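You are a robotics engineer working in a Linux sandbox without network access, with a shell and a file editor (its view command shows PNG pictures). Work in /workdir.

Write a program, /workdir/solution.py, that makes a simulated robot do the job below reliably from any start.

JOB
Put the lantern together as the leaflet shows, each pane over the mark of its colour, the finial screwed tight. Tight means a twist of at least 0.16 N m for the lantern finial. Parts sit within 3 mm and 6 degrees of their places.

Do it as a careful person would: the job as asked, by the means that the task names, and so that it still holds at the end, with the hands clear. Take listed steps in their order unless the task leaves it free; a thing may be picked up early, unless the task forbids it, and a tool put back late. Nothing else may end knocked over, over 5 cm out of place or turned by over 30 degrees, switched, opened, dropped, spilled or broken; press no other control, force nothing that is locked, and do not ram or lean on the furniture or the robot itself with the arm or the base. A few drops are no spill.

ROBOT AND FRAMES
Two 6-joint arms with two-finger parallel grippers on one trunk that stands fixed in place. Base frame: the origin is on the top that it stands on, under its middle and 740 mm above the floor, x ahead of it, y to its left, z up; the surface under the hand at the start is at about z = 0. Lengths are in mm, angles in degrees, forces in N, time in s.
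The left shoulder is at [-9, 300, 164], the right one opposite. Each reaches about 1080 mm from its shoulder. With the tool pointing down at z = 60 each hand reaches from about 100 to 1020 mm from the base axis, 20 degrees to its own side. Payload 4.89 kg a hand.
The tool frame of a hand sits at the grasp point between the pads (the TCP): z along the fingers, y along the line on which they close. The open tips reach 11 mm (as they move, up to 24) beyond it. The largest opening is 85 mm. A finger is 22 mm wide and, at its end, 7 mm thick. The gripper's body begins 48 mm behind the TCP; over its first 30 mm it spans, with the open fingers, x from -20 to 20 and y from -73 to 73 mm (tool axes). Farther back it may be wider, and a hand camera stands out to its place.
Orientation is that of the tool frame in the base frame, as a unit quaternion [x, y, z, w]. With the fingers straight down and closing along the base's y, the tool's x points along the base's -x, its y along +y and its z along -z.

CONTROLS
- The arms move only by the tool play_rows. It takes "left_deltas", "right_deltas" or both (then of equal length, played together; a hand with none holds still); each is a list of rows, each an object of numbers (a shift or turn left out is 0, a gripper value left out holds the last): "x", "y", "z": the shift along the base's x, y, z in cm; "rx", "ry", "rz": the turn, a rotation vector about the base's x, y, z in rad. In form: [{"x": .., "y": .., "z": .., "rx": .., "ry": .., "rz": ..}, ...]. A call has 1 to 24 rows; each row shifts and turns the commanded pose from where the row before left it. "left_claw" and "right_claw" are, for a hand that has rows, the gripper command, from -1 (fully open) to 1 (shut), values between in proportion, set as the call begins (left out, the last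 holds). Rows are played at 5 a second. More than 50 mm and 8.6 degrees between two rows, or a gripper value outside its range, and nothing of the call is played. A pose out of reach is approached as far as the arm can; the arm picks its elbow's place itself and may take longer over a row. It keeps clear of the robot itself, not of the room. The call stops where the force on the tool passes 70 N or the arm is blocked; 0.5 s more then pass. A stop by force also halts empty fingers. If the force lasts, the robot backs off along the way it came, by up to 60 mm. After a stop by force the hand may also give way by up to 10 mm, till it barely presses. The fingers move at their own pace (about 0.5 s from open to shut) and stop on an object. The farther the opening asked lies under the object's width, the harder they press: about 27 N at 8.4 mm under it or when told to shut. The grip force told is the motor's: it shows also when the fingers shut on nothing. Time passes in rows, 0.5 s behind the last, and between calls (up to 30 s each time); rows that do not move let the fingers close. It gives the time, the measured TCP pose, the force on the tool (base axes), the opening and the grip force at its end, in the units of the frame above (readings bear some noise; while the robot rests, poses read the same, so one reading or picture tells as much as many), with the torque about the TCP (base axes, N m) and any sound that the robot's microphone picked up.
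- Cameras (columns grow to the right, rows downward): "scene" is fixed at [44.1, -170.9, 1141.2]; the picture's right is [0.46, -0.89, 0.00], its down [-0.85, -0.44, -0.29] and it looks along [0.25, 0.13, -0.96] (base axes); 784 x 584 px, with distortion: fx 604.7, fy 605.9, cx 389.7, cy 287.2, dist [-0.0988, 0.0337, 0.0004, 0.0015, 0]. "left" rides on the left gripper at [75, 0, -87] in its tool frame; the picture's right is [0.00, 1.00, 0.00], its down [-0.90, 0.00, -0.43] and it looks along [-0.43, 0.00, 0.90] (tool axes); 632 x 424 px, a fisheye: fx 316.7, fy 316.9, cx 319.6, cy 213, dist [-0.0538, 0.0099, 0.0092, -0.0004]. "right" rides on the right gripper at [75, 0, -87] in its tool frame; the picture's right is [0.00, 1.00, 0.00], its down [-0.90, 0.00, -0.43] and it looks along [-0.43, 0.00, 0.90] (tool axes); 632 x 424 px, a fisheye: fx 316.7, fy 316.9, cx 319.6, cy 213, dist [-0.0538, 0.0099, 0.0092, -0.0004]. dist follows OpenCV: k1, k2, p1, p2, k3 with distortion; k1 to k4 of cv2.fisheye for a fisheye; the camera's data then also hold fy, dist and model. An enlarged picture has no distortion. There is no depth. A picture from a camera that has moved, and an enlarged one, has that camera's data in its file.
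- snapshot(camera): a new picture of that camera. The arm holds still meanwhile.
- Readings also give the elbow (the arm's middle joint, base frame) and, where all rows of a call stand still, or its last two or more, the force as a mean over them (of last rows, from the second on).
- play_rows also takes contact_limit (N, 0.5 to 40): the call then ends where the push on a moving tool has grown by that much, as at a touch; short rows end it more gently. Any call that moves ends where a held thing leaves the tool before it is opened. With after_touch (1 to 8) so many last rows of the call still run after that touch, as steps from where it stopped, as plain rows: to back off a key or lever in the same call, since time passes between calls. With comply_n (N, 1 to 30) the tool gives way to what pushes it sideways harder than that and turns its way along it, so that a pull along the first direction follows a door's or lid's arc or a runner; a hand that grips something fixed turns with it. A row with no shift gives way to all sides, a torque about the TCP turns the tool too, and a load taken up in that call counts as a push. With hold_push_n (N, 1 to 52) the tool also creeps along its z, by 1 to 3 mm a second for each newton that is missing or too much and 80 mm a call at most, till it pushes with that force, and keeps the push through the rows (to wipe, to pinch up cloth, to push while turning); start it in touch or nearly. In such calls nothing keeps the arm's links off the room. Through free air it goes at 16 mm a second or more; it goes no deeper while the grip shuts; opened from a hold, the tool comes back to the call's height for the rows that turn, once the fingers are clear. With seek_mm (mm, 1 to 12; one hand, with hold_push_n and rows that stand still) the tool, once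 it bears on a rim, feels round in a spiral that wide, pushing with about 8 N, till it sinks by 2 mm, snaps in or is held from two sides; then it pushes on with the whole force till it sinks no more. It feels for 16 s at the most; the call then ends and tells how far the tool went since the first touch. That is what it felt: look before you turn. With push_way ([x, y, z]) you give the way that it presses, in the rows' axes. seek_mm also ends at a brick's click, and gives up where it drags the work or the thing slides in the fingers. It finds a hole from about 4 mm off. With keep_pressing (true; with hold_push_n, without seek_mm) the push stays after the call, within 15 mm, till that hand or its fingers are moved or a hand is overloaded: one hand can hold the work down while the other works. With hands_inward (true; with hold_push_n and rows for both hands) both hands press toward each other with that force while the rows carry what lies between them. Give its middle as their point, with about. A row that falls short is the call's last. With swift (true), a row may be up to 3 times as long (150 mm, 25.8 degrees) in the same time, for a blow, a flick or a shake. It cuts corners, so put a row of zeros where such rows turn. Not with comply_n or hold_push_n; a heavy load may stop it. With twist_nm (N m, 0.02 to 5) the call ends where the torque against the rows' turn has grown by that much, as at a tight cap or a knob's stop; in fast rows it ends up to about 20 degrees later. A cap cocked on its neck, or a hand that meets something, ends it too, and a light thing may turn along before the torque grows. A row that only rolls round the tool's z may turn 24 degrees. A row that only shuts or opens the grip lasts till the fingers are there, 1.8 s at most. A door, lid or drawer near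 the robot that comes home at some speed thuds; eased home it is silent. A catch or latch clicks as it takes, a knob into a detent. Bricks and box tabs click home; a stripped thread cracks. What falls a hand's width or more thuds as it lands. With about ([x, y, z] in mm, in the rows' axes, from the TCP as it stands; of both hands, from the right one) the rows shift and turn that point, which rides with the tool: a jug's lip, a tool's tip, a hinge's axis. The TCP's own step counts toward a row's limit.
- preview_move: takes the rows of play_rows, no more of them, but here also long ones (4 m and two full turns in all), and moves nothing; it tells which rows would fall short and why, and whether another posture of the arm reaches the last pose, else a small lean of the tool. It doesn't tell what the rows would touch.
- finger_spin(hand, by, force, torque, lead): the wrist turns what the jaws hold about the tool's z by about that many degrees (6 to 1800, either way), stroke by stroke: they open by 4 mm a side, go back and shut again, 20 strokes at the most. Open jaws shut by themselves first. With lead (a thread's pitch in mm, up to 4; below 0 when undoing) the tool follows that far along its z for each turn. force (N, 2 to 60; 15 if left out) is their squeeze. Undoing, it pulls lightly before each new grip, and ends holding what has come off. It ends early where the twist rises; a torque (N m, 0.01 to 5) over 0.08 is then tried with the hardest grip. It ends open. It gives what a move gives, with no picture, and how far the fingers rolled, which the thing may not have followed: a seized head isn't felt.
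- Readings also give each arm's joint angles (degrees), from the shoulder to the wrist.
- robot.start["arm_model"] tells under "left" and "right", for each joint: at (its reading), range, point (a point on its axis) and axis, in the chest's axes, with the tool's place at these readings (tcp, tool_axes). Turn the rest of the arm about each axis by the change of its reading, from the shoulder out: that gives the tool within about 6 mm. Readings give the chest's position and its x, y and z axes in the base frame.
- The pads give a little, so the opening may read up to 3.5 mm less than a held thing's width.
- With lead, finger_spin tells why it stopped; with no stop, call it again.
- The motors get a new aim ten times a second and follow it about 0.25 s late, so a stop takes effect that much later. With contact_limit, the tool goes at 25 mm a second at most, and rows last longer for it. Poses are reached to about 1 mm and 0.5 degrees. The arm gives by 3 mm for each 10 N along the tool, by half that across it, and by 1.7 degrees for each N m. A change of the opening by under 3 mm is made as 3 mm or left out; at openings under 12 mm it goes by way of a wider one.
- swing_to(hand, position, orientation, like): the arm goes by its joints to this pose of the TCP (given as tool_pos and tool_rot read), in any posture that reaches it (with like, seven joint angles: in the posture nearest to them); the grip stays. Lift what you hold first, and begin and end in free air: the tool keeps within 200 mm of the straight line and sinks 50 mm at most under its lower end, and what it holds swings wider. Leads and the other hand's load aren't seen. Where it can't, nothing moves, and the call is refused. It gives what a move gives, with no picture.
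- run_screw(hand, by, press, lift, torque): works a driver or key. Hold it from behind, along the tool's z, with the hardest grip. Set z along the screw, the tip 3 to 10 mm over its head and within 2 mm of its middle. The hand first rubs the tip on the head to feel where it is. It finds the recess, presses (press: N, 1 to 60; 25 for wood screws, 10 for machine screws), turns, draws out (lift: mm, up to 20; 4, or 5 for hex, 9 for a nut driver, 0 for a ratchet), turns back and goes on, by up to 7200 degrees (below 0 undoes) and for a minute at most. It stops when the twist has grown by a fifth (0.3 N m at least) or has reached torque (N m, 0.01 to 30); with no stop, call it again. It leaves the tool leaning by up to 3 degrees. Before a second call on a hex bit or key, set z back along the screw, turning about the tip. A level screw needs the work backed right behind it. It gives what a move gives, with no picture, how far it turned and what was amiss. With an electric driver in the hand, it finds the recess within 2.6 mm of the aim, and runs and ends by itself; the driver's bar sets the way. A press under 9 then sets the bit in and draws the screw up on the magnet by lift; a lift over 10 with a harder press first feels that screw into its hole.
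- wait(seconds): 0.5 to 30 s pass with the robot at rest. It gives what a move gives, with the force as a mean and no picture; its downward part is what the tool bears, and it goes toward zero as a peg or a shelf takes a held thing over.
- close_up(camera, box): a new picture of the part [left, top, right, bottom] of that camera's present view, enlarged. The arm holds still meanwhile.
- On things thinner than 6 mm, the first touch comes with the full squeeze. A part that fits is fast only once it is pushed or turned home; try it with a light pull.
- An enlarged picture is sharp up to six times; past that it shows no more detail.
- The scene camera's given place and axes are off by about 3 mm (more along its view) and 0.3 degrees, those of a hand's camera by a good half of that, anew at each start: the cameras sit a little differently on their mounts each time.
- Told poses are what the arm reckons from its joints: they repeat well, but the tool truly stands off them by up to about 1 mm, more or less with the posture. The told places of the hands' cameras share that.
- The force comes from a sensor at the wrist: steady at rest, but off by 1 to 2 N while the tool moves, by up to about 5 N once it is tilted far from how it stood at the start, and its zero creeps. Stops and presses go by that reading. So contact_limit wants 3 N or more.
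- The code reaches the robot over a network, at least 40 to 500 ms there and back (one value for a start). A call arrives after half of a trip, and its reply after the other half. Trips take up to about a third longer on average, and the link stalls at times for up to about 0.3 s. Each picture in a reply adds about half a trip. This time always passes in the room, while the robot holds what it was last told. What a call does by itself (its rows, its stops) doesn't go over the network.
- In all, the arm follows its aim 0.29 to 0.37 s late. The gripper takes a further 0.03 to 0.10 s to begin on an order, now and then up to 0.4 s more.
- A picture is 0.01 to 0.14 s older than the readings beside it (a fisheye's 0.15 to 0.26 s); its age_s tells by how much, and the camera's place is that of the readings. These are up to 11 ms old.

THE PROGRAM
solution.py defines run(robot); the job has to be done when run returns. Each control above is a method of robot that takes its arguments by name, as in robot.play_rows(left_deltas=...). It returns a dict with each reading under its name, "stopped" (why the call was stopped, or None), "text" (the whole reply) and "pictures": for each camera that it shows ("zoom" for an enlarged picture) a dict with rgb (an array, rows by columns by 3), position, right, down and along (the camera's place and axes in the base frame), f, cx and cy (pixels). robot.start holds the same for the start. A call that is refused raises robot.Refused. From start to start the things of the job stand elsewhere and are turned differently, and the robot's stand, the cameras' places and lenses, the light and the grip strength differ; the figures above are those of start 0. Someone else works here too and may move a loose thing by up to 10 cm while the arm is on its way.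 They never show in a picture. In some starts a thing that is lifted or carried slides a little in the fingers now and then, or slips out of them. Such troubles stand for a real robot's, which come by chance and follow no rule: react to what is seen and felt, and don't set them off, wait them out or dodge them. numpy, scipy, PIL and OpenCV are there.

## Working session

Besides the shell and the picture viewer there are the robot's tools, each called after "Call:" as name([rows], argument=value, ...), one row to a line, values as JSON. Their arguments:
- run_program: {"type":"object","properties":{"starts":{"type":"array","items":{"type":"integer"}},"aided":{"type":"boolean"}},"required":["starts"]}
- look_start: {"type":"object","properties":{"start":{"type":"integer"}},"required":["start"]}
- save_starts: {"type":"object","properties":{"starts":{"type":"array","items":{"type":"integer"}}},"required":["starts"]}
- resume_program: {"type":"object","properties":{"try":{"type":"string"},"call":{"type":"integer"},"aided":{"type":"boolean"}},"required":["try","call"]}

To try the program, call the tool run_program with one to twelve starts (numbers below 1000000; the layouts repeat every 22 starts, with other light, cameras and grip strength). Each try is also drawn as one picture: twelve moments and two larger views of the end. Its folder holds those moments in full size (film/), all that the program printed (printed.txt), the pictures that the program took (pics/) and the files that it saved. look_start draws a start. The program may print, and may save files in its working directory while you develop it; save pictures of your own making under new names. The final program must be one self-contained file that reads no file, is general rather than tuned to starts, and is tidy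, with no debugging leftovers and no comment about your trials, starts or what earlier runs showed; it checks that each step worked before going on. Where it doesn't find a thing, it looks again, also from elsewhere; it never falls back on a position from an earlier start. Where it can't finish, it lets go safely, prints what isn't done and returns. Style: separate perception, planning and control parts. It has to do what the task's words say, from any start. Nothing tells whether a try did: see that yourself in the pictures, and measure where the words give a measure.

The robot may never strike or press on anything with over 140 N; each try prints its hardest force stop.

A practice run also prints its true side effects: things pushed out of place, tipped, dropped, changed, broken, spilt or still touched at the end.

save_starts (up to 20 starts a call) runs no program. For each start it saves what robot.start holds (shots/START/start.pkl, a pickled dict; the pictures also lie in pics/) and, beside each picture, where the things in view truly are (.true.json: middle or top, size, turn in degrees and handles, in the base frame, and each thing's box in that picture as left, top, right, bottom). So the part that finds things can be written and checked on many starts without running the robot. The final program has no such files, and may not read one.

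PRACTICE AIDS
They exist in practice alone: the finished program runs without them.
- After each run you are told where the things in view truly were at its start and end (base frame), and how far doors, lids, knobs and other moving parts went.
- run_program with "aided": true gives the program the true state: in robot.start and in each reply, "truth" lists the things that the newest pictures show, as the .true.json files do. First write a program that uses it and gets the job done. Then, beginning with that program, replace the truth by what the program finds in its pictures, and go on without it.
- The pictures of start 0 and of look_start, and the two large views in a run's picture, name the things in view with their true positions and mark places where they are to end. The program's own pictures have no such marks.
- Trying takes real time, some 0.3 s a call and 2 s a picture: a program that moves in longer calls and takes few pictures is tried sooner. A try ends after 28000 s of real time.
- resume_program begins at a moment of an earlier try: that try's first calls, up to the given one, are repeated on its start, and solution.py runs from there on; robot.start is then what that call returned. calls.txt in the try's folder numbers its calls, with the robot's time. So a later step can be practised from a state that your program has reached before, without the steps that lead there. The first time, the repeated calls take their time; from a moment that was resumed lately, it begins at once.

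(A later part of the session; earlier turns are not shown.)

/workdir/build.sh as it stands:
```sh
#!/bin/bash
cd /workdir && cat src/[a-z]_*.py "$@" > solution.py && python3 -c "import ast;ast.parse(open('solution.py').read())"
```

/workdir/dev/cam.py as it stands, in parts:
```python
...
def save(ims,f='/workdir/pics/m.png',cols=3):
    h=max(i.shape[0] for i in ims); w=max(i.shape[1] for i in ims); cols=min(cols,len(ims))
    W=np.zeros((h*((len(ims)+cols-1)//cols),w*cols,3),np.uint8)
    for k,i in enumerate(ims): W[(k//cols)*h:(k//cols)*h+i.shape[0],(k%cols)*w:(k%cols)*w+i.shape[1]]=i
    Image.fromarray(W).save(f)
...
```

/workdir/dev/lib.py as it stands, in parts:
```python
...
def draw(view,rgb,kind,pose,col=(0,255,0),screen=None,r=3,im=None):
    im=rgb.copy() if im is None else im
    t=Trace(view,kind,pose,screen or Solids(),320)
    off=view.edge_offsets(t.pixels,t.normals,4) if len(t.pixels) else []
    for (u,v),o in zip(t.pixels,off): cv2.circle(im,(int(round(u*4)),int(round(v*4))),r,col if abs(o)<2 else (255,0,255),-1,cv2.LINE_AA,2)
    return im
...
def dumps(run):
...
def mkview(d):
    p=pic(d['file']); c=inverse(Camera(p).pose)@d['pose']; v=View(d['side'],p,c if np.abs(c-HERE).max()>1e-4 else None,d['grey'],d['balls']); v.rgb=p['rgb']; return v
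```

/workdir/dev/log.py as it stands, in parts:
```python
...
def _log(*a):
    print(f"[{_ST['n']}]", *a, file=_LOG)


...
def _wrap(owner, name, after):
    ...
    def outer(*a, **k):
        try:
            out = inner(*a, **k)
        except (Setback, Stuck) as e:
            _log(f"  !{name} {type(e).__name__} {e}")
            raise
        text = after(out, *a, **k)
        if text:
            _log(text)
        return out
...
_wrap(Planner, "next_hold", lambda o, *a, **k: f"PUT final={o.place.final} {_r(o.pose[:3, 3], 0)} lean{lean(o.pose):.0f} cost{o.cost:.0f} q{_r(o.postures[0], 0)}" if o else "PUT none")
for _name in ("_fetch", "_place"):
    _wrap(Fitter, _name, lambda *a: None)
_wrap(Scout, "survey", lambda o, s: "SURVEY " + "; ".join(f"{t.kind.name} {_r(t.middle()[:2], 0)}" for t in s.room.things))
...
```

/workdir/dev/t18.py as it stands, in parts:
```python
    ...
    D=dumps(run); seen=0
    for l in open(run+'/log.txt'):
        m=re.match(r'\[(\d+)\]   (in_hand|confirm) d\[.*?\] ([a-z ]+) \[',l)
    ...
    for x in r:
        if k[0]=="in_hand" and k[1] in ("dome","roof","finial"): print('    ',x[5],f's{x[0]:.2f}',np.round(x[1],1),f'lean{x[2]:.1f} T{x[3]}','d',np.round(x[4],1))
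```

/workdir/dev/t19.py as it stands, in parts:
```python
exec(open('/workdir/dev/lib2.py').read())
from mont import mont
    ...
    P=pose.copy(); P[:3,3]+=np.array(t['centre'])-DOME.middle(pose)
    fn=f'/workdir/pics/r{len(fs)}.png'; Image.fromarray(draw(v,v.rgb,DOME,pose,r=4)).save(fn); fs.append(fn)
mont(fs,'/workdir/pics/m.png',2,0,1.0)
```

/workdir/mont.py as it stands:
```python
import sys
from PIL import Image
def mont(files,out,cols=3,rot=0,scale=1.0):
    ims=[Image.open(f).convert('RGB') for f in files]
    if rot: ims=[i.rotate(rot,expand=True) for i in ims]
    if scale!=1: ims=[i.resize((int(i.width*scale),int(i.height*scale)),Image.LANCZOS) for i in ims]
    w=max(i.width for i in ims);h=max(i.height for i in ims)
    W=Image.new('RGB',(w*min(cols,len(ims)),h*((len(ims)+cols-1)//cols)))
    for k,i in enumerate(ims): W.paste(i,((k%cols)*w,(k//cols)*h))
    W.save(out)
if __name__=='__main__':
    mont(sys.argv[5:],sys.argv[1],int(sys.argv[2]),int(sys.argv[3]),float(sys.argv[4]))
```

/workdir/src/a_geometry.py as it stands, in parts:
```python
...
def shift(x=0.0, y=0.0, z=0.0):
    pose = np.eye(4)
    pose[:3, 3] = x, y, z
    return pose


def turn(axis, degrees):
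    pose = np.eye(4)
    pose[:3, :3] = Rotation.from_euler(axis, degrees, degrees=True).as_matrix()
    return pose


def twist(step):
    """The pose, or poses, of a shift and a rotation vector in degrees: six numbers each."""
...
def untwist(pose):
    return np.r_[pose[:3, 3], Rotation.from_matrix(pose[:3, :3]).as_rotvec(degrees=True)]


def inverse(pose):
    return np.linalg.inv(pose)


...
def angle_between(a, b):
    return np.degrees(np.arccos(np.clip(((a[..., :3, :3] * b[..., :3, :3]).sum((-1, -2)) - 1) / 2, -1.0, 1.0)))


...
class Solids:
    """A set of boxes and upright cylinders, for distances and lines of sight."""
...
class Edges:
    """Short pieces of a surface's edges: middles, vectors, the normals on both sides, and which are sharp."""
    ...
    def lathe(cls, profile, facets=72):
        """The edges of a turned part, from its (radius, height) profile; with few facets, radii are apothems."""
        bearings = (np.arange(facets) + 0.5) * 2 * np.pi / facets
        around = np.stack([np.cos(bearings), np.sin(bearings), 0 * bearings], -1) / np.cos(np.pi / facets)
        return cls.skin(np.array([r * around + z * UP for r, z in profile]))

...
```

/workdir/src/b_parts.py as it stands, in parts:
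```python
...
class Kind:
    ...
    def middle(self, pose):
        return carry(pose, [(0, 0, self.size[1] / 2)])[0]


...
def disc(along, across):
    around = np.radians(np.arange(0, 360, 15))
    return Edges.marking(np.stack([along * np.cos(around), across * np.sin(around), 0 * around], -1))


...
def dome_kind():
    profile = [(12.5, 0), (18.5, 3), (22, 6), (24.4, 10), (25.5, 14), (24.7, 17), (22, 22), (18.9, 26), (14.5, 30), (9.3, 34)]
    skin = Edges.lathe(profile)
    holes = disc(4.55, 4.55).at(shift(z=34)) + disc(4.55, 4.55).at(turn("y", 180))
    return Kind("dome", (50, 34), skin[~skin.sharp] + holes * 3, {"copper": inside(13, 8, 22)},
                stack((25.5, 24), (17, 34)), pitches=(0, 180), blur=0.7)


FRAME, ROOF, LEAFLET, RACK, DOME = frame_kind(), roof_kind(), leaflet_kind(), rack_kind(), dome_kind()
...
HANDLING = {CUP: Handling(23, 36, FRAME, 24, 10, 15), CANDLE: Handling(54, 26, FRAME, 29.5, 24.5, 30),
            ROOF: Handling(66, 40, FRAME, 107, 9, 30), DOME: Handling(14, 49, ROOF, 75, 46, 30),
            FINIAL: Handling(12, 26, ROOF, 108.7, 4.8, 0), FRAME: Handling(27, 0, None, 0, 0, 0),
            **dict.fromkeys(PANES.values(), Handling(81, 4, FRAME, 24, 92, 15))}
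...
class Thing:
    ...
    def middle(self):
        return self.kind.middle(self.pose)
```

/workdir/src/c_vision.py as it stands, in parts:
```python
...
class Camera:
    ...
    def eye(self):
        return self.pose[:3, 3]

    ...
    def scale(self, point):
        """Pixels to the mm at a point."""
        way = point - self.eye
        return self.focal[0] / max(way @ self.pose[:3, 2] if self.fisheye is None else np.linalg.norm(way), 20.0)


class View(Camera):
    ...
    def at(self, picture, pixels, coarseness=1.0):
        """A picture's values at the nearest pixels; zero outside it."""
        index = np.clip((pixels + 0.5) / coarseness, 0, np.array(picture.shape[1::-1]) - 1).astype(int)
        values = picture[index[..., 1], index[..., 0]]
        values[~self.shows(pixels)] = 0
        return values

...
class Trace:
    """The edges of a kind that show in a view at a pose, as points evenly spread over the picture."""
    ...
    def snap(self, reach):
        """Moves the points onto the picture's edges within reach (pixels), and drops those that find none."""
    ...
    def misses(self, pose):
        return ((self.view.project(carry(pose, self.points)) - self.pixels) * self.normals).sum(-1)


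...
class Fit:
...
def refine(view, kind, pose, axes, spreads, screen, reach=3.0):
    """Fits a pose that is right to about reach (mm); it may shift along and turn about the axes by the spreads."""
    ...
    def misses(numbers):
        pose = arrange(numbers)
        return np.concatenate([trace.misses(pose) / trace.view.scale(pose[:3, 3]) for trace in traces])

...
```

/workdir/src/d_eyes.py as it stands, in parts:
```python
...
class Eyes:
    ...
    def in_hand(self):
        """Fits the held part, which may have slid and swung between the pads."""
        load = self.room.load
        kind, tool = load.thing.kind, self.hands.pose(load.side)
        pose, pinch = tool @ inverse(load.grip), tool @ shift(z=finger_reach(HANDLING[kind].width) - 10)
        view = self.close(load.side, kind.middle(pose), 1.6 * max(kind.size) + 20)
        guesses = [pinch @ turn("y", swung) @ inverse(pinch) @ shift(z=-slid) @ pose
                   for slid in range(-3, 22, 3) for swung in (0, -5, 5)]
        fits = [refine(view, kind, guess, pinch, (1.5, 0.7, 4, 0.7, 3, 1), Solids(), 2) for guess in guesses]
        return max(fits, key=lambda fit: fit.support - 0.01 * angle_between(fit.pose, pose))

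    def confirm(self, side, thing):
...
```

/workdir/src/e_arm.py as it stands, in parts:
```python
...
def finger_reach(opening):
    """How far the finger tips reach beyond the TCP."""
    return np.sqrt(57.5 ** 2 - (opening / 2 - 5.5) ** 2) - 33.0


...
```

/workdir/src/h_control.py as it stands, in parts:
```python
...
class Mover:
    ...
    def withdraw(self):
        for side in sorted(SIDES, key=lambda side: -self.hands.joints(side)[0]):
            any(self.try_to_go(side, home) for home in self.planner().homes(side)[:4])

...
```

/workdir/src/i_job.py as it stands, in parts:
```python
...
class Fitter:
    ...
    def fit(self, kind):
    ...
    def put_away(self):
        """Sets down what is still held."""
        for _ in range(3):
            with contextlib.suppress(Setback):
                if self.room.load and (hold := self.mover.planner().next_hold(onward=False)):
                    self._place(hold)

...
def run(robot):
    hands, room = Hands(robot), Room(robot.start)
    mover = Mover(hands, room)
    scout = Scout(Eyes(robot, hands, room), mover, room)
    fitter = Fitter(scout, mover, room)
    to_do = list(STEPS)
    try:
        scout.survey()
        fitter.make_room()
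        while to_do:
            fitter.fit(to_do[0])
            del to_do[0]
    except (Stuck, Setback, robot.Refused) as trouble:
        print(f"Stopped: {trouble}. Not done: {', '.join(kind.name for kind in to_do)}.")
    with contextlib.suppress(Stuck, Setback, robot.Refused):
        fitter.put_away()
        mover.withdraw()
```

View /workdir/pics/m.png

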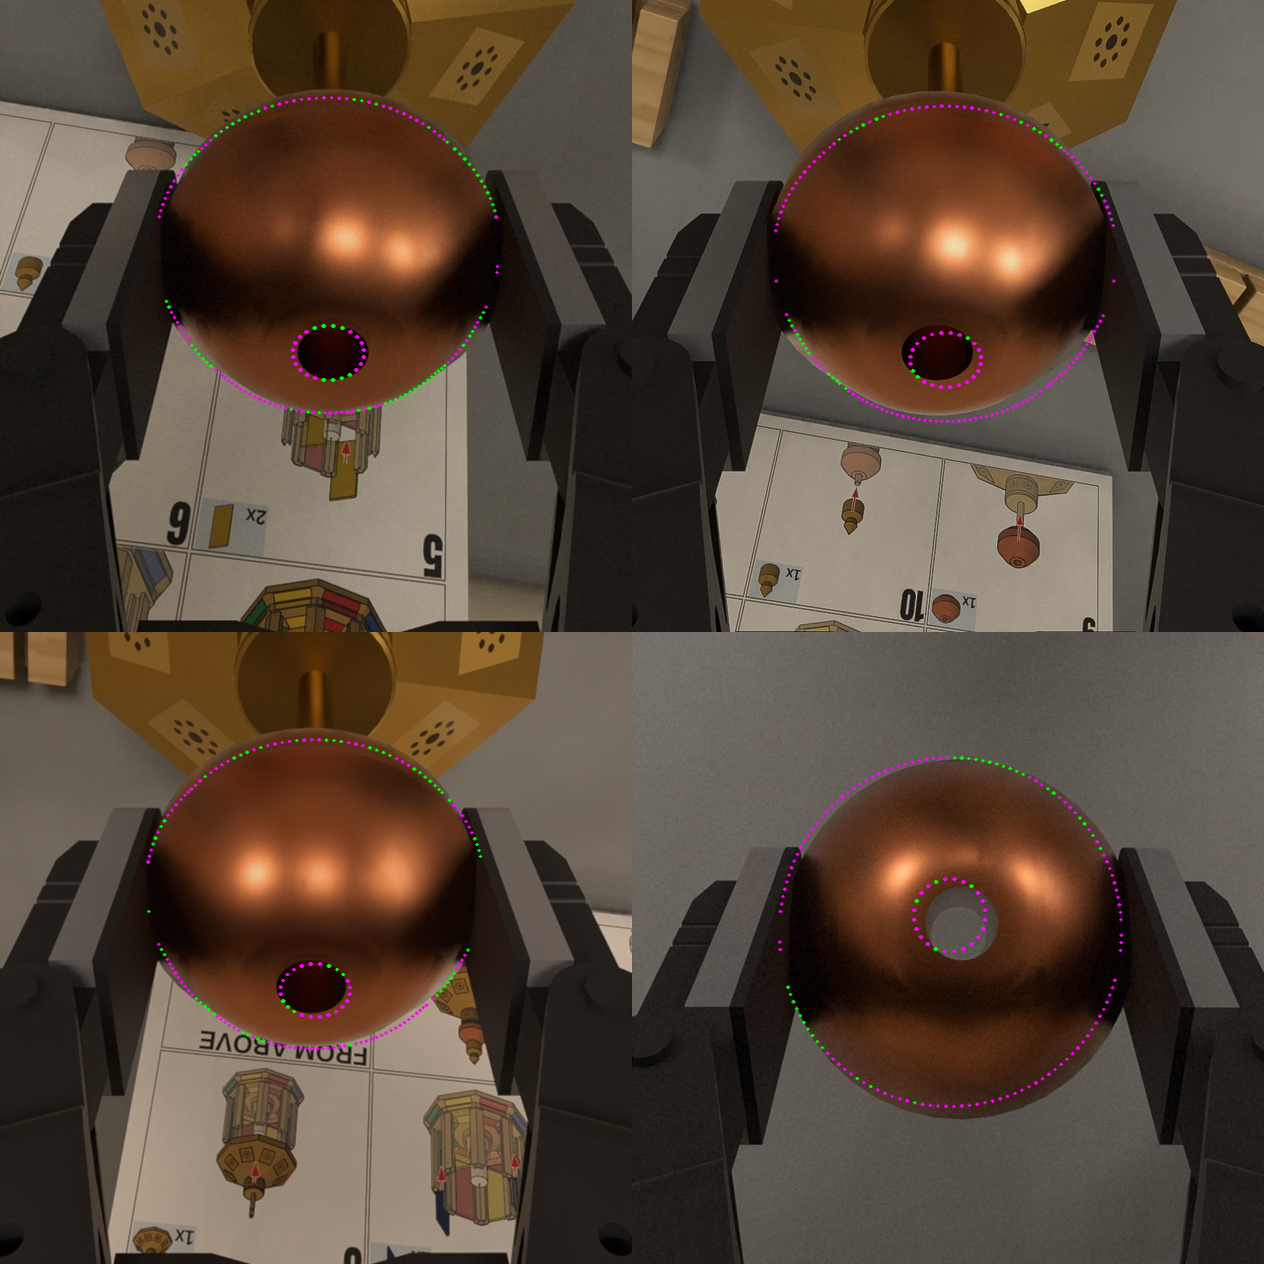

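```bash
cd /workdir && cat > dev/t20.py <<'EOF'
"""joint fit of the dome's profile"""
exec(open('/workdir/dev/lib2.py').read())
import re
from scipy.optimize import least_squares
H=np.array([0,1.5,3,6,10,14,18,22,26,30,32,34.])
R0=np.interp(H,*np.array([(0,12.5),(3,18.5),(6,22),(10,24.4),(14,25.5),(17,24.7),(22,22),(26,18.9),(30,14.5),(34,9.3)]).T)
def kind(R,hole):
    skin=Edges.lathe(list(zip(R,H)))
    sm=skin[~skin.sharp]
    return replace(DOME,edges=sm+(disc(hole,hole).at(shift(z=34))+disc(hole,hole).at(turn('y',180)))*3,blur=0.35)
obs=[]
for run in sorted(glob.glob('runs/03[23]_*')):
    D=dumps(run)
    for l in open(run+'/log.txt'):
        m=re.match(r'\[(\d+)\]   (in_hand|confirm|measure) .*?dome \[(.*?)\]',l)
        if not m: continue
        d=D[int(m[1])]; t=[t for t in d['truth'] if 'dome' in t['name']]
        if not t or t[0]['tilt']>1: continue
        v=mkview(d)
        if not v.calibrated: continue
        c=np.array(t[0]['centre'],float)
        scr=Solids()
        if m[2]=='in_hand':
            side,_,grip,tool=d['load']; pose=tool@inverse(grip); 
            if abs(DOME.middle(pose)[2]-c[2])>1.5: continue
            sz=0.4
        elif m[2]=='confirm':
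            pose=d['things'][-1][1]; sz=0.4
        else:
            pose=shift(*eval(m[3])[:2],0); sz=0.3
            if c[2]>19 or 'bad' in l: continue
        obs.append([v,pose,sz,m[2],np.zeros(6),run[-3:]+':'+m[1]])
print(len(obs),collections.Counter(o[3] for o in obs))
R=R0.copy(); hole=4.55
for reach in (2.5,2,1.5,1.2,1.0,0.8):
    K=kind(R,hole); A=[];b=[]; n=len(obs)*6+len(H)+1
    for k,o in enumerate(obs):
        v,pose,sz,_,x,_=o; P=pose@twist(x); sc=v.scale(P[:3,3])
        t=Trace(v,K,P,Solids(),320).snap(max(3,reach*sc))
        m0=t.misses(P)/sc; J=np.zeros((len(m0),n))
        for j in range(5): J[:,6*k+j]=(t.misses(pose@twist(x+0.01*np.eye(6)[j]))/sc-m0)/0.01
        rad=np.hypot(*t.points[:,:2].T); pts=t.points.copy(); t.points=pts*np.c_[1+0.01/rad,1+0.01/rad,1+0*rad]
        dr=(t.misses(P)/sc-m0)/0.01
        for j in range(len(H)): J[:,6*len(obs)+j]=dr*np.interp(pts[:,2],H,np.eye(len(H))[j])*(rad>6)
        J[:,-1]=dr*(rad<6)
        w=np.sqrt(0.1)/(1+(m0/(reach/2))**2)/0.3
        A.append(J*w[:,None]); b.append(-m0*w)
        pr=np.zeros((6,n)); pr[:,6*k:6*k+6]=np.diag(1/np.array([1.5,1.5,sz,.4,.4,1])); A.append(pr); b.append(-pr[:,6*k:6*k+6]@x)
    pr=np.zeros((len(H)+1,n)); pr[:,6*len(obs):]=np.eye(len(H)+1)/1.0; A.append(pr); b.append(np.zeros(len(H)+1))
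    s=np.linalg.lstsq(np.vstack(A),np.concatenate(b),rcond=None)[0]
    for k,o in enumerate(obs): o[4]=o[4]+s[6*k:6*k+6]
    R=R+s[6*len(obs):-1]; hole+=s[-1]
    print(reach,np.round(R,2),round(hole,2))
print(np.round(R0,2))
for ty in ('in_hand','confirm','measure'): print(ty,np.round(np.mean([o[4] for o in obs if o[3]==ty],0),2),np.round(np.std([o[4] for o in obs if o[3]==ty],0),2))
from mont import mont
fs=[];K=kind(R,hole)
for o in [[o for o in obs if o[3]==ty][i] for ty in ('in_hand','confirm','measure') for i in (1,5)]:
    fn=f'/workdir/pics/r{len(fs)}.png'; Image.fromarray(draw(o[0],o[0].rgb,K,o[1]@twist(o[4]),r=4)).save(fn); fs.append(fn)
mont(fs,'/workdir/pics/m.png',3,0,0.8)
EOF
python3 dev/t20.py
```

```text
38 Counter({'confirm': 16, 'measure': 11, 'in_hand': 11})
2.5 [12.5  15.5  18.5  23.21 24.67 25.68 24.29 21.82 18.64 14.32 11.9   9.3 ] 4.47
2 [12.5  15.5  18.5  23.87 24.68 25.84 24.27 21.77 18.57 14.34 11.9   9.3 ] 4.5
1.5 [12.5  15.5  18.5  23.96 24.73 26.08 24.09 21.72 18.54 14.26 11.9   9.3 ] 4.52
1.2 [12.5  15.5  18.5  23.96 24.79 26.23 23.86 21.5  18.53 14.25 11.9   9.3 ] 4.52
1.0 [12.5  15.5  18.5  24.02 24.82 26.18 23.67 21.32 18.58 14.29 11.9   9.3 ] 4.53
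0.8 [12.5  15.5  18.5  24.09 24.81 26.23 23.65 21.25 18.57 14.29 11.9   9.3 ] 4.53
[12.5  15.5  18.5  22.   24.4  25.5  24.16 22.   18.9  14.5  11.9   9.3 ]
in_hand [-0.15  0.08  0.12 -0.06  0.09  0.  ] [0.77 0.85 0.18 0.09 0.12 0.  ]
confirm [ 0.    0.02  0.15 -0.01  0.04 -0.  ] [0.61 0.29 0.22 0.05 0.18 0.  ]
measure [ 0.33 -0.27 -0.14 -0.12 -0.15 -0.  ] [0.16 0.19 0.09 0.11 0.08 0.  ]
```

View /workdir/pics/m.png

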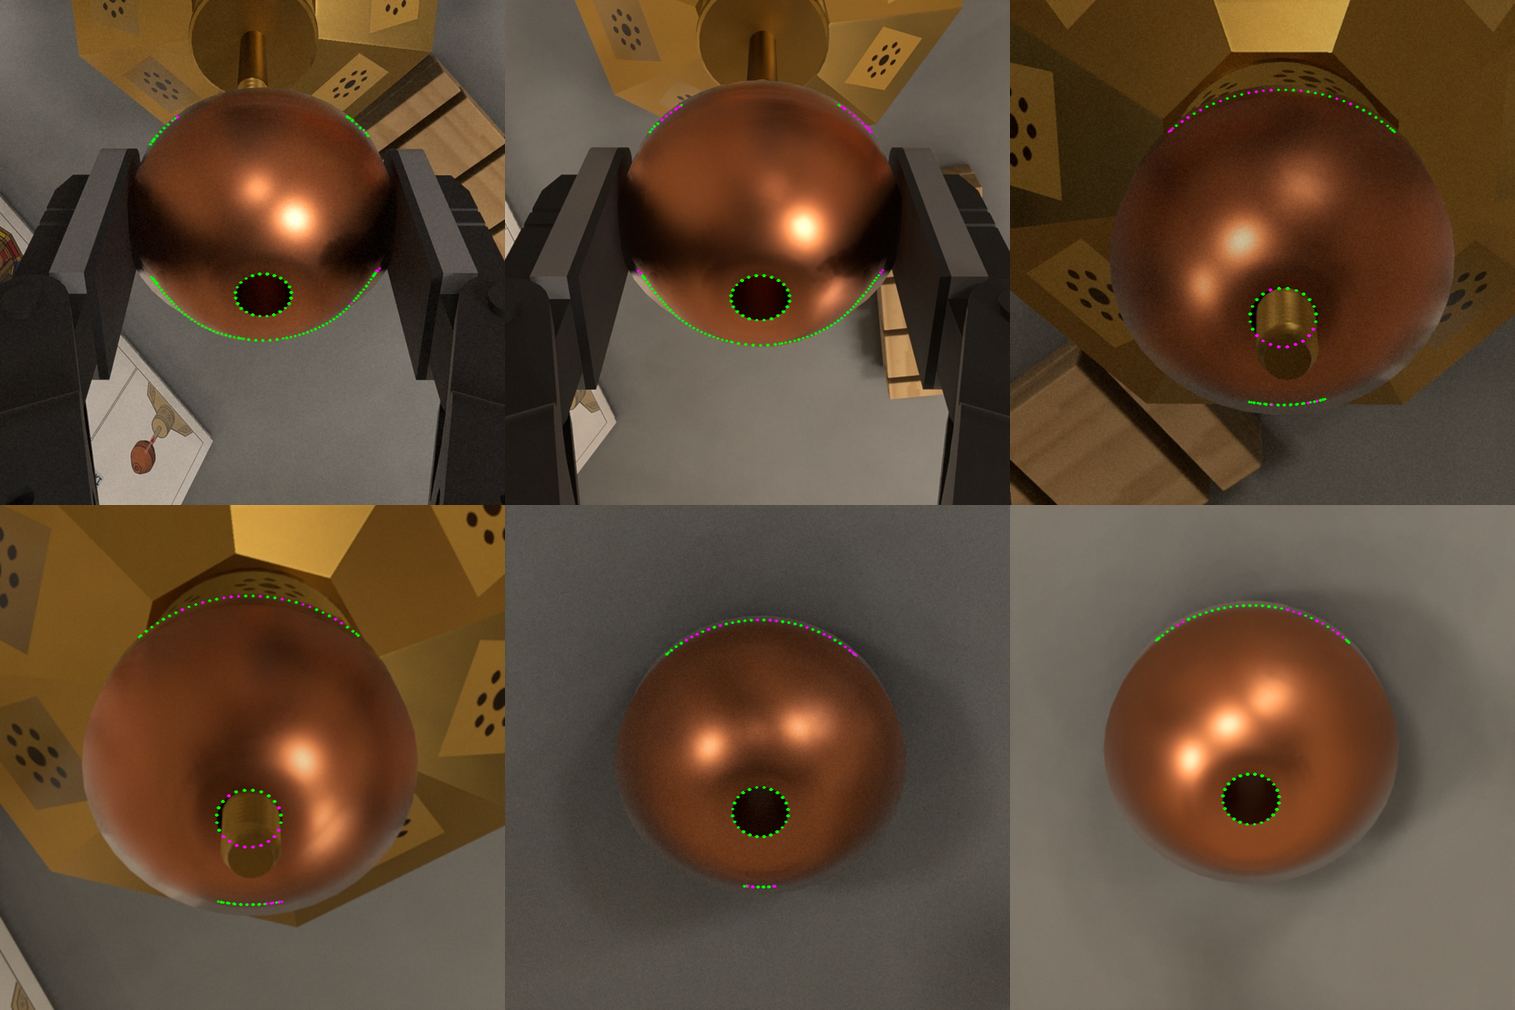

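```bash
cd /workdir && python3 - <<'EOF'
s=open('dev/t20.py').read()
s=s.replace("H=np.array([0,1.5,3,6,10,14,18,22,26,30,32,34.])","H=np.array([0,1.5,3,4.5,6,8,10,12,14,16,18,20,22,24,26,28,30,32,34.])")
s=s.replace("def kind(R,hole):","R0=np.polyval(np.polyfit(H,R0**2,4),H)**.5\nB=np.array([((H-15)/15)**k for k in range(4)])\ndef kind(R,hole):")
s=s.replace("n=len(obs)*6+len(H)+1","n=len(obs)*6+len(B)+1")
s=s.replace("for j in range(len(H)): J[:,6*len(obs)+j]=dr*np.interp(pts[:,2],H,np.eye(len(H))[j])*(rad>6)","for j in range(len(B)): J[:,6*len(obs)+j]=dr*np.interp(pts[:,2],H,B[j])*(rad>6)")
s=s.replace("pr=np.zeros((len(H)+1,n)); pr[:,6*len(obs):]=np.eye(len(H)+1)/1.0; A.append(pr); b.append(np.zeros(len(H)+1))","pr=np.zeros((len(B)+1,n)); pr[:,6*len(obs):]=np.eye(len(B)+1)/1.0; A.append(pr); b.append(np.zeros(len(B)+1))")
s=s.replace("R=R+s[6*len(obs):-1]","R=R+s[6*len(obs):-1]@B")
open('dev/t20.py','w').write(s)
EOF
python3 dev/t20.py
```

```text
38 Counter({'confirm': 16, 'measure': 11, 'in_hand': 11})
2.5 [11.2  15.1  17.99 20.22 21.95 23.64 24.72 25.29 25.4  25.09 24.4  23.37
 22.03 20.4  18.52 16.42 14.17 11.85  9.66] 4.46
2 [10.29 14.46 17.58 19.99 21.87 23.68 24.84 25.43 25.53 25.19 24.45 23.37
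 21.98 20.32 18.44 16.39 14.22 12.04 10.06] 4.48
1.5 [ 9.99 14.27 17.47 19.95 21.87 23.73 24.91 25.5  25.59 25.23 24.47 23.37
 21.97 20.3  18.43 16.41 14.3  12.21 10.35] 4.51
1.2 [ 9.67 14.03 17.3  19.83 21.8  23.7  24.91 25.53 25.63 25.28 24.53 23.43
 22.02 20.36 18.5  16.49 14.41 12.36 10.55] 4.52
1.0 [ 9.07 13.56 16.94 19.57 21.61 23.6  24.88 25.54 25.68 25.34 24.6  23.5
 22.1  20.44 18.58 16.57 14.49 12.46 10.68] 4.52
0.8 [ 8.25 12.9  16.43 19.18 21.33 23.44 24.8  25.53 25.71 25.41 24.68 23.58
 22.17 20.5  18.63 16.62 14.54 12.51 10.74] 4.52
[12.26 15.78 18.36 20.35 21.9  23.42 24.42 24.96 25.1  24.86 24.27 23.35
 22.1  20.56 18.73 16.64 14.33 11.89  9.48]
in_hand [-0.29  0.09  0.21 -0.04  0.12  0.  ] [0.64 0.83 0.21 0.09 0.14 0.  ]
confirm [ 0.03 -0.07  0.01 -0.01 -0.02 -0.  ] [0.66 0.33 0.21 0.07 0.34 0.  ]
measure [ 0.47 -0.3  -0.09 -0.16 -0.29 -0.  ] [0.22 0.44 0.05 0.34 0.2  0.  ]
```

View /workdir/pics/m.png

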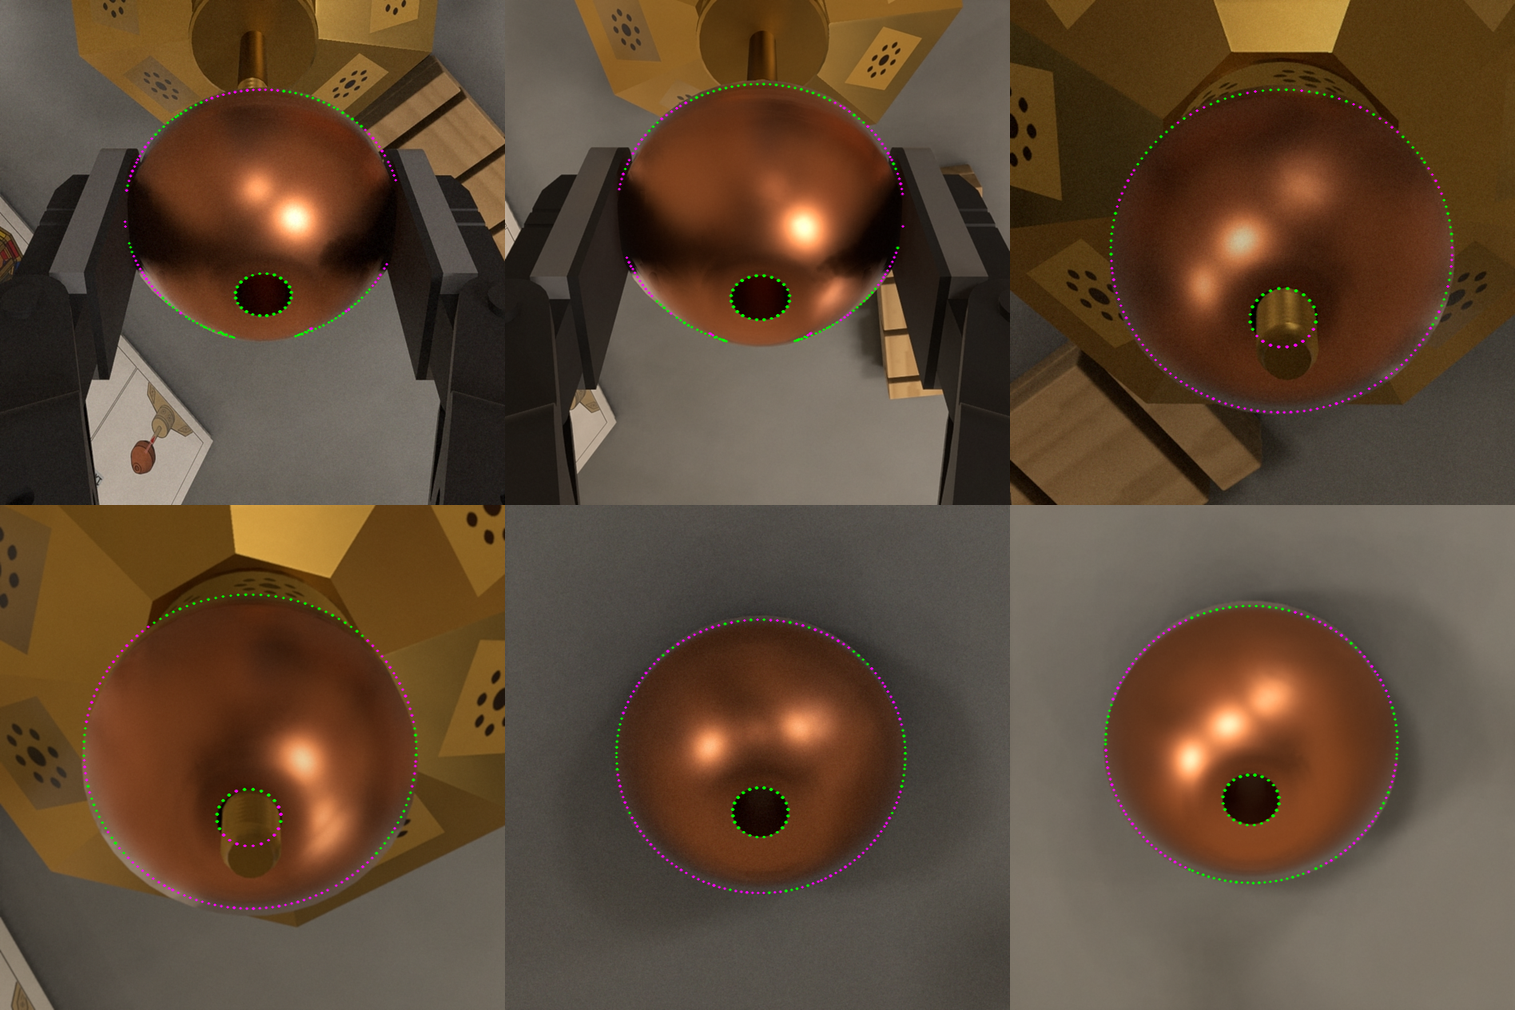

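```bash
cd /workdir && cat > dev/t19.py <<'EOF'
exec(open('/workdir/dev/lib2.py').read())
from mont import mont
fs=[]
d=dumps('033_start192')[331]; v=mkview(d)
side,_,grip,tool=d['load']; pose=tool@inverse(grip); kind=ROOF
pinch=tool@shift(z=finger_reach(HANDLING[kind].width)-10)
t=[t for t in d['truth'] if 'roof' in t['name']][0]; print(t,ROOF.middle(pose))
fits=[refine(v,kind,pinch@turn('y',a)@turn('x',b)@turn('z',c)@inverse(pinch)@shift(z=-s)@pose,pinch,(1.5,.7,4,3,3,3),Solids(),2) for s in (0,4,8,12) for a in (-5,0,5) for b in (-5,0,5) for c in (-5,0,5)]
fits.sort(key=lambda f:-f.support)
for f in fits[:5]: print(round(f.support,2),np.round(untwist(inverse(pinch)@f.pose@inverse(pose)@pinch),1))
for P in (pose,fits[0].pose):
    fn=f'/workdir/pics/r{len(fs)}.png'; Image.fromarray(draw(v,v.rgb,kind,P,r=4)).save(fn); fs.append(fn)
mont(fs,'/workdir/pics/m.png',2,0,1.0)
EOF
python3 dev/t19.py; grep -n -A12 "^\[331\]" runs/033_start192/log.txt | cut -c1-170 | head -20
```

```text
{'name': 'lantern roof', 'centre': [224.0, 19.0, 236.0], 'size': [146.0, 146.0, 121.0], 'yaw': 48.0, 'tilt': 5, 'foot_top_z': [167.0, 306.0]} [222.61883745  17.08228989 237.42069828]
0.37 [ 0.5 -0.6  3.9  3.8  4.6 -0.1]
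0.34 [-0.4 -0.1  0.3  5.   5.6  0.4]
0.32 [-0.1 -0.4 -0.7  3.6  1.5  4.5]
0.31 [ 0.  -0.3  1.3  1.4  5.4  0.5]
0.3 [ 0.  -0.7  2.4  3.7  1.2 -4.7]
282:[331]   in_hand d[-0.7, 0.1, -3.9, 0.1, 1.2, -0.3] roof [223.0, 17.4, 233.5] yaw47.8 lean1.3 s0.30 p0.93 v0.79 m-106 bad pic331 err[-1.0, -1.6, -2.5] T(yaw48 tilt5)
283-[333]     feel right touched=False off[-0.3, -0.1, -0.7] F[0.0, -0.3, -2.2]
284-[335]     feel right touched=True off[-0.8, 0.4, 5.7] F[-1.8, 1.4, -3.3]
285-[336]     feel right touched=True off[0.0, 0.0, 5.0] F[-1.5, 0.4, -2.9]
286-[336]   sink h2.0 roof
287-[337]   grip 49.0 -> 49.2
288-[339]   confirm d[0.2, -0.1, 0.2] roof [221.9, 14.4, 167.4] yaw47.7 lean0.0 s0.82 p0.92 v0.94 m503 GOOD pic339 err[-1.1, -2.6, -0.6] T(yaw48 tilt0)
289-[339] PICK dome right at [322.0, -573.0, 17.0] tilt0 cost0 q[-56.0, -8.0, 152.0, 144.0, 90.0, 4.0] t=1253
290-[342]   search dome [322.6, -572.0, 17.3] yaw-1.1 lean0.0 s0.79 p0.94 v1.00 m117 GOOD pic342 err[-0.4, 0.0, 0.3] T(yaw-174 tilt0)
291-[342]   measure dome [322.6, -572.0, 17.3] yaw-1.1 lean0.0 s0.79 p0.94 v1.00 m117 GOOD pic342 err[-0.4, 0.0, 0.3] T(yaw-174 tilt0)
292-[343]   slide off[0.3, 0.3, -0.6] 0.28
293-[345]     feel right touched=False off[0.4, -0.5, -0.0] F[0.2, -0.1, 0.2]
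294-[346]   grip 0 -> 49.2
```

View /workdir/pics/m.png

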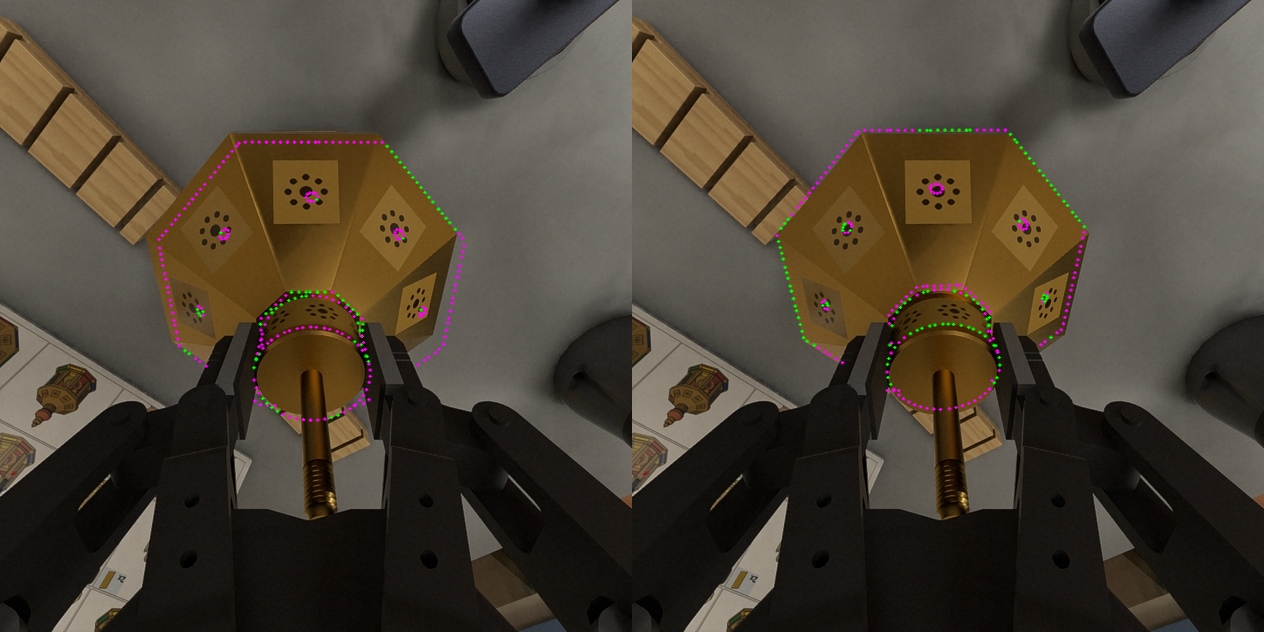

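```bash
cd /workdir && cat > dev/ed.py <<'EOF'
def sub(path, old, new):
    path='/workdir/'+path
    s=open(path).read()
    assert s.count(old)==1,(path,old,s.count(old))
    open(path,'w').write(s.replace(old,new))
EOF
python3 - <<'EOF'
exec(open('/workdir/dev/ed.py').read())
sub('src/b_parts.py','''    profile = [(12.5, 0), (18.5, 3), (22, 6), (24.4, 10), (25.5, 14), (24.7, 17), (22, 22), (18.9, 26), (14.5, 30), (9.3, 34)]
    skin = Edges.lathe(profile)
''','''    radii = (12.5, 18.3, 22.2, 24.6, 25.6, 25.7, 24.8, 22.8, 20.0, 16.9, 13.6, 10.0)
    skin = Edges.lathe(zip(radii, np.linspace(0, 34, len(radii))))
''')
sub('src/d_eyes.py','''        guesses = [pinch @ turn("y", swung) @ inverse(pinch) @ shift(z=-slid) @ pose
                   for slid in range(-3, 22, 3) for swung in (0, -5, 5)]
        fits = [refine(view, kind, guess, pinch, (1.5, 0.7, 4, 0.7, 3, 1), Solids(), 2) for guess in guesses]
        return max(fits, key=lambda fit: fit.support - 0.01 * angle_between(fit.pose, pose))
''','''        swing = 0.3 if kind is DOME else 3.0    # a ball's swing does not show
        guesses = [pinch @ turn("y", swung * swing) @ inverse(pinch) @ shift(z=-slid) @ pose
                   for slid in range(-3, 22, 3) for swung in (0, -1.7, 1.7)]
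        fits = [refine(view, kind, guess, pinch, (1.5, 0.7, 4, 0.7, swing, 1), Solids(), 2) for guess in guesses]
        return max(fits, key=lambda fit: fit.support - 0.02 * angle_between(fit.pose, pose))
''')
sub('src/i_job.py','''    except (Stuck, Setback, robot.Refused) as trouble:
        print(f"Stopped: {trouble}. Not done: {', '.join(kind.name for kind in to_do)}.")
    with contextlib.suppress(Stuck, Setback, robot.Refused):
        fitter.put_away()
        mover.withdraw()
''','''    except Exception as trouble:
        print(f"Stopped: {trouble!r}. Not fitted: {', '.join(kind.name for kind in to_do)}.")
    for tidy_up in (fitter.put_away, mover.withdraw):
        with contextlib.suppress(Exception):
            tidy_up()
''')
sub('dev/log.py','''        except (Setback, Stuck) as e:
            _log(f"  !{name} {type(e).__name__} {e}")
''','''        except Exception as e:
            _log(f"  !{name} {type(e).__name__} {e}")
            if not isinstance(e, (Setback, Stuck)):
                import traceback
                _log(traceback.format_exc())
''')
sub('dev/log.py','''for _name in ("_fetch", "_place"):
''','''_wrap(Mover, "withdraw", lambda *a: None)
for _name in ("_fetch", "_place", "fit", "put_away", "make_room"):
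''')
EOF
sed -i 's/k\[1\] in ("dome","roof","finial")/k[1] in ("dome","finial")/' dev/t18.py; python3 dev/t18.py runs/033_* runs/032_* 2>&1 | tail -60; ./build.sh dev/log.py
```

```text
('confirm', 'candle') 10 support [0.91 0.91 0.92] err z mean/sd [1.2 0.2]
('confirm', 'cup') 11 support [0.97 0.98 0.98] err z mean/sd [-0.5  0.2]
('confirm', 'dome') 16 support [0.82 0.87 0.98] err z mean/sd [0.6 0.4]
('confirm', 'finial') 9 support [0.81 0.84 0.87] err z mean/sd [0.1 0.3]
('confirm', 'roof') 10 support [0.8  0.81 0.84] err z mean/sd [-0.6  0.2]
('in_hand', 'candle') 16 support [0.6  0.61 0.78] err z mean/sd [1.7 0.3]
('in_hand', 'cup') 13 support [0.89 0.93 0.95] err z mean/sd [-1.   0.4]
('in_hand', 'dome') 12 support [0.75 0.84 0.86] err z mean/sd [0.6 0.4]
     187:360 s0.89 [ 0.2 -0.3  1.2] lean0.4 T0 d [ 0.4 -0.1  0.6  0.  -0.1  0. ]
     191:325 s0.87 [-1.8  0.6  0.5] lean0.4 T0 d [-0.9  0.5  0.6 -0.1  0.1 -0. ]
     192:351 s0.86 [-1.1 -1.   0. ] lean0.2 T0 d [-1.4 -1.1 -0.  -0.   0.1  0. ]
     205:347 s0.86 [ 0.5 -0.3  0.1] lean0.6 T0 d [-0.8 -0.4  3.2  0.1 -0.4 -0. ]
     210:337 s0.85 [-2.   0.4  0.5] lean0.5 T1 d [-1.   0.5  0.5 -0.1  0.1 -0. ]
     177:349 s0.99 [-0.2  1.1 -0.2] lean0.6 T1 d [-1.2 -1.3  0.2  0.2  0.4 -0.2]
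     177:365 s0.86 [-1.3  0.8  0.9] lean0.6 T0 d [ 0.7  0.9  0.8 -0.3 -0.4 -0. ]
     177:370 s0.83 [-1.3  0.7  0.8] lean0.2 T0 d [ 0.2  1.2  0.8 -0.3  0.6 -0. ]
     181:388 s0.75 [-1.6  2.2  0.6] lean0.7 T0 d [-0.6  0.1  0.3 -0.2  0.6 -0. ]
     183:381 s0.89 [-2.  -0.1  0.7] lean0.2 T0 d [-1.2 -0.4  0.5  0.1  0.1  0. ]
     184:335 s0.84 [-0.6 -0.5  0.9] lean0.4 T1 d [ 0.6 -0.2  0.5  0.2 -0.1 -0. ]
     186:331 s0.85 [-1.9  0.7  1.3] lean0.2 T0 d [-0.9  0.8  0.7 -0.1  0.1  0. ]
('in_hand', 'finial') 20 support [0.55 0.72 0.76] err z mean/sd [-0.7  0.9]
     187:381 s0.74 [-0.4 -0.1  0.2] lean0.4 T1 d [-0.6 -0.2  1.   0.  -0.2 -0. ]
     187:396 s0.73 [-0.1 -0.8 -1.9] lean1.6 T1 d [ 1.1  0.1 -3.4 -0.6 -1.4 -0. ]
     191:344 s0.93 [-0.   1.4 -1.7] lean88.9 T90 d [ 0.9 -0.7 -1.2 -0.1 -1.2 -0. ]
     191:362 s0.75 [ 0.4 -0.7 -1. ] lean0.5 T1 d [-0.5  0.8 -0.6  0.4 -0.1 -0. ]
     191:380 s0.76 [ 0.2  1.2 -0.4] lean1.6 T1 d [ 0.7  0.9 -0.   0.2 -1.6  0. ]
     192:382 s0.91 [ 0.  -3.  -0.3] lean0.5 T0 d [ 2.   0.1 -1.2 -0.2 -0.3  0.1]
     192:399 s0.75 [ 0.2 -0.9 -1.3] lean1.3 T0 d [-0.5 -1.1 -1.4 -0.2 -1.2  0. ]
     205:380 s0.94 [-0.5  0.4 -2.4] lean89.6 T90 d [ 1.5 -0.2  1.  -0.3 -0.7 -0.1]
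     205:395 s0.74 [-0.5  0.4  0.1] lean0.5 T0 d [ 0.6 -0.9 -0.4  0.  -0.4 -0.1]
     205:413 s0.76 [ 1.5 -0.5 -0.6] lean1.3 T0 d [ 0.3  0.1 -0.3 -0.  -1.2  0. ]
     210:358 s0.89 [ 2.  -1.3 -0.1] lean0.5 T0 d [ 1.2  0.1 -0.4  0.3 -0.1 -0.1]
     210:377 s0.76 [ 1.  -1.  -0.8] lean1.0 T0 d [ 1.1  0.1 -1.1 -0.  -1.1  0. ]
     177:395 s0.55 [-0.1  1.2  1.6] lean0.8 T0 d [-0.9 -1.2  0.8  0.2 -0.7 -0.2]
     177:410 s0.59 [-0.   1.6 -0.4] lean1.1 T1 d [ 1.1  1.   0.4 -0.6 -0.6 -0. ]
     181:409 s0.88 [ 1.6 -3.4 -1.2] lean0.5 T1 d [ 2.8 -0.1 -0.1 -0.2 -0.4  0.1]
     181:425 s0.76 [ 0.6 -0.2 -0.6] lean1.5 T0 d [ 0.  -0.6 -0.8 -0.1 -1.4 -0. ]
     184:355 s0.89 [ 0.7 -0.9 -0.8] lean0.2 T0 d [ 0.5  0.1 -1.5 -0.1 -0.2  0.1]
     184:372 s0.73 [-0.3  1.5 -0.4] lean1.3 T0 d [ 1.6  0.8 -0.4 -0.  -1.5 -0. ]
     186:351 s0.92 [ 2.1 -1.9 -0.2] lean0.6 T0 d [ 1.8  0.8 -1.6 -0.1 -0.2  0.1]
     186:369 s0.81 [ 0.6  0.7 -1.5] lean1.5 T0 d [ 1.1  0.3 -0.5 -0.1 -1.6 -0. ]
('in_hand', 'roof') 10 support [0.3  0.73 0.8 ] err z mean/sd [-0.5  0.7]
```

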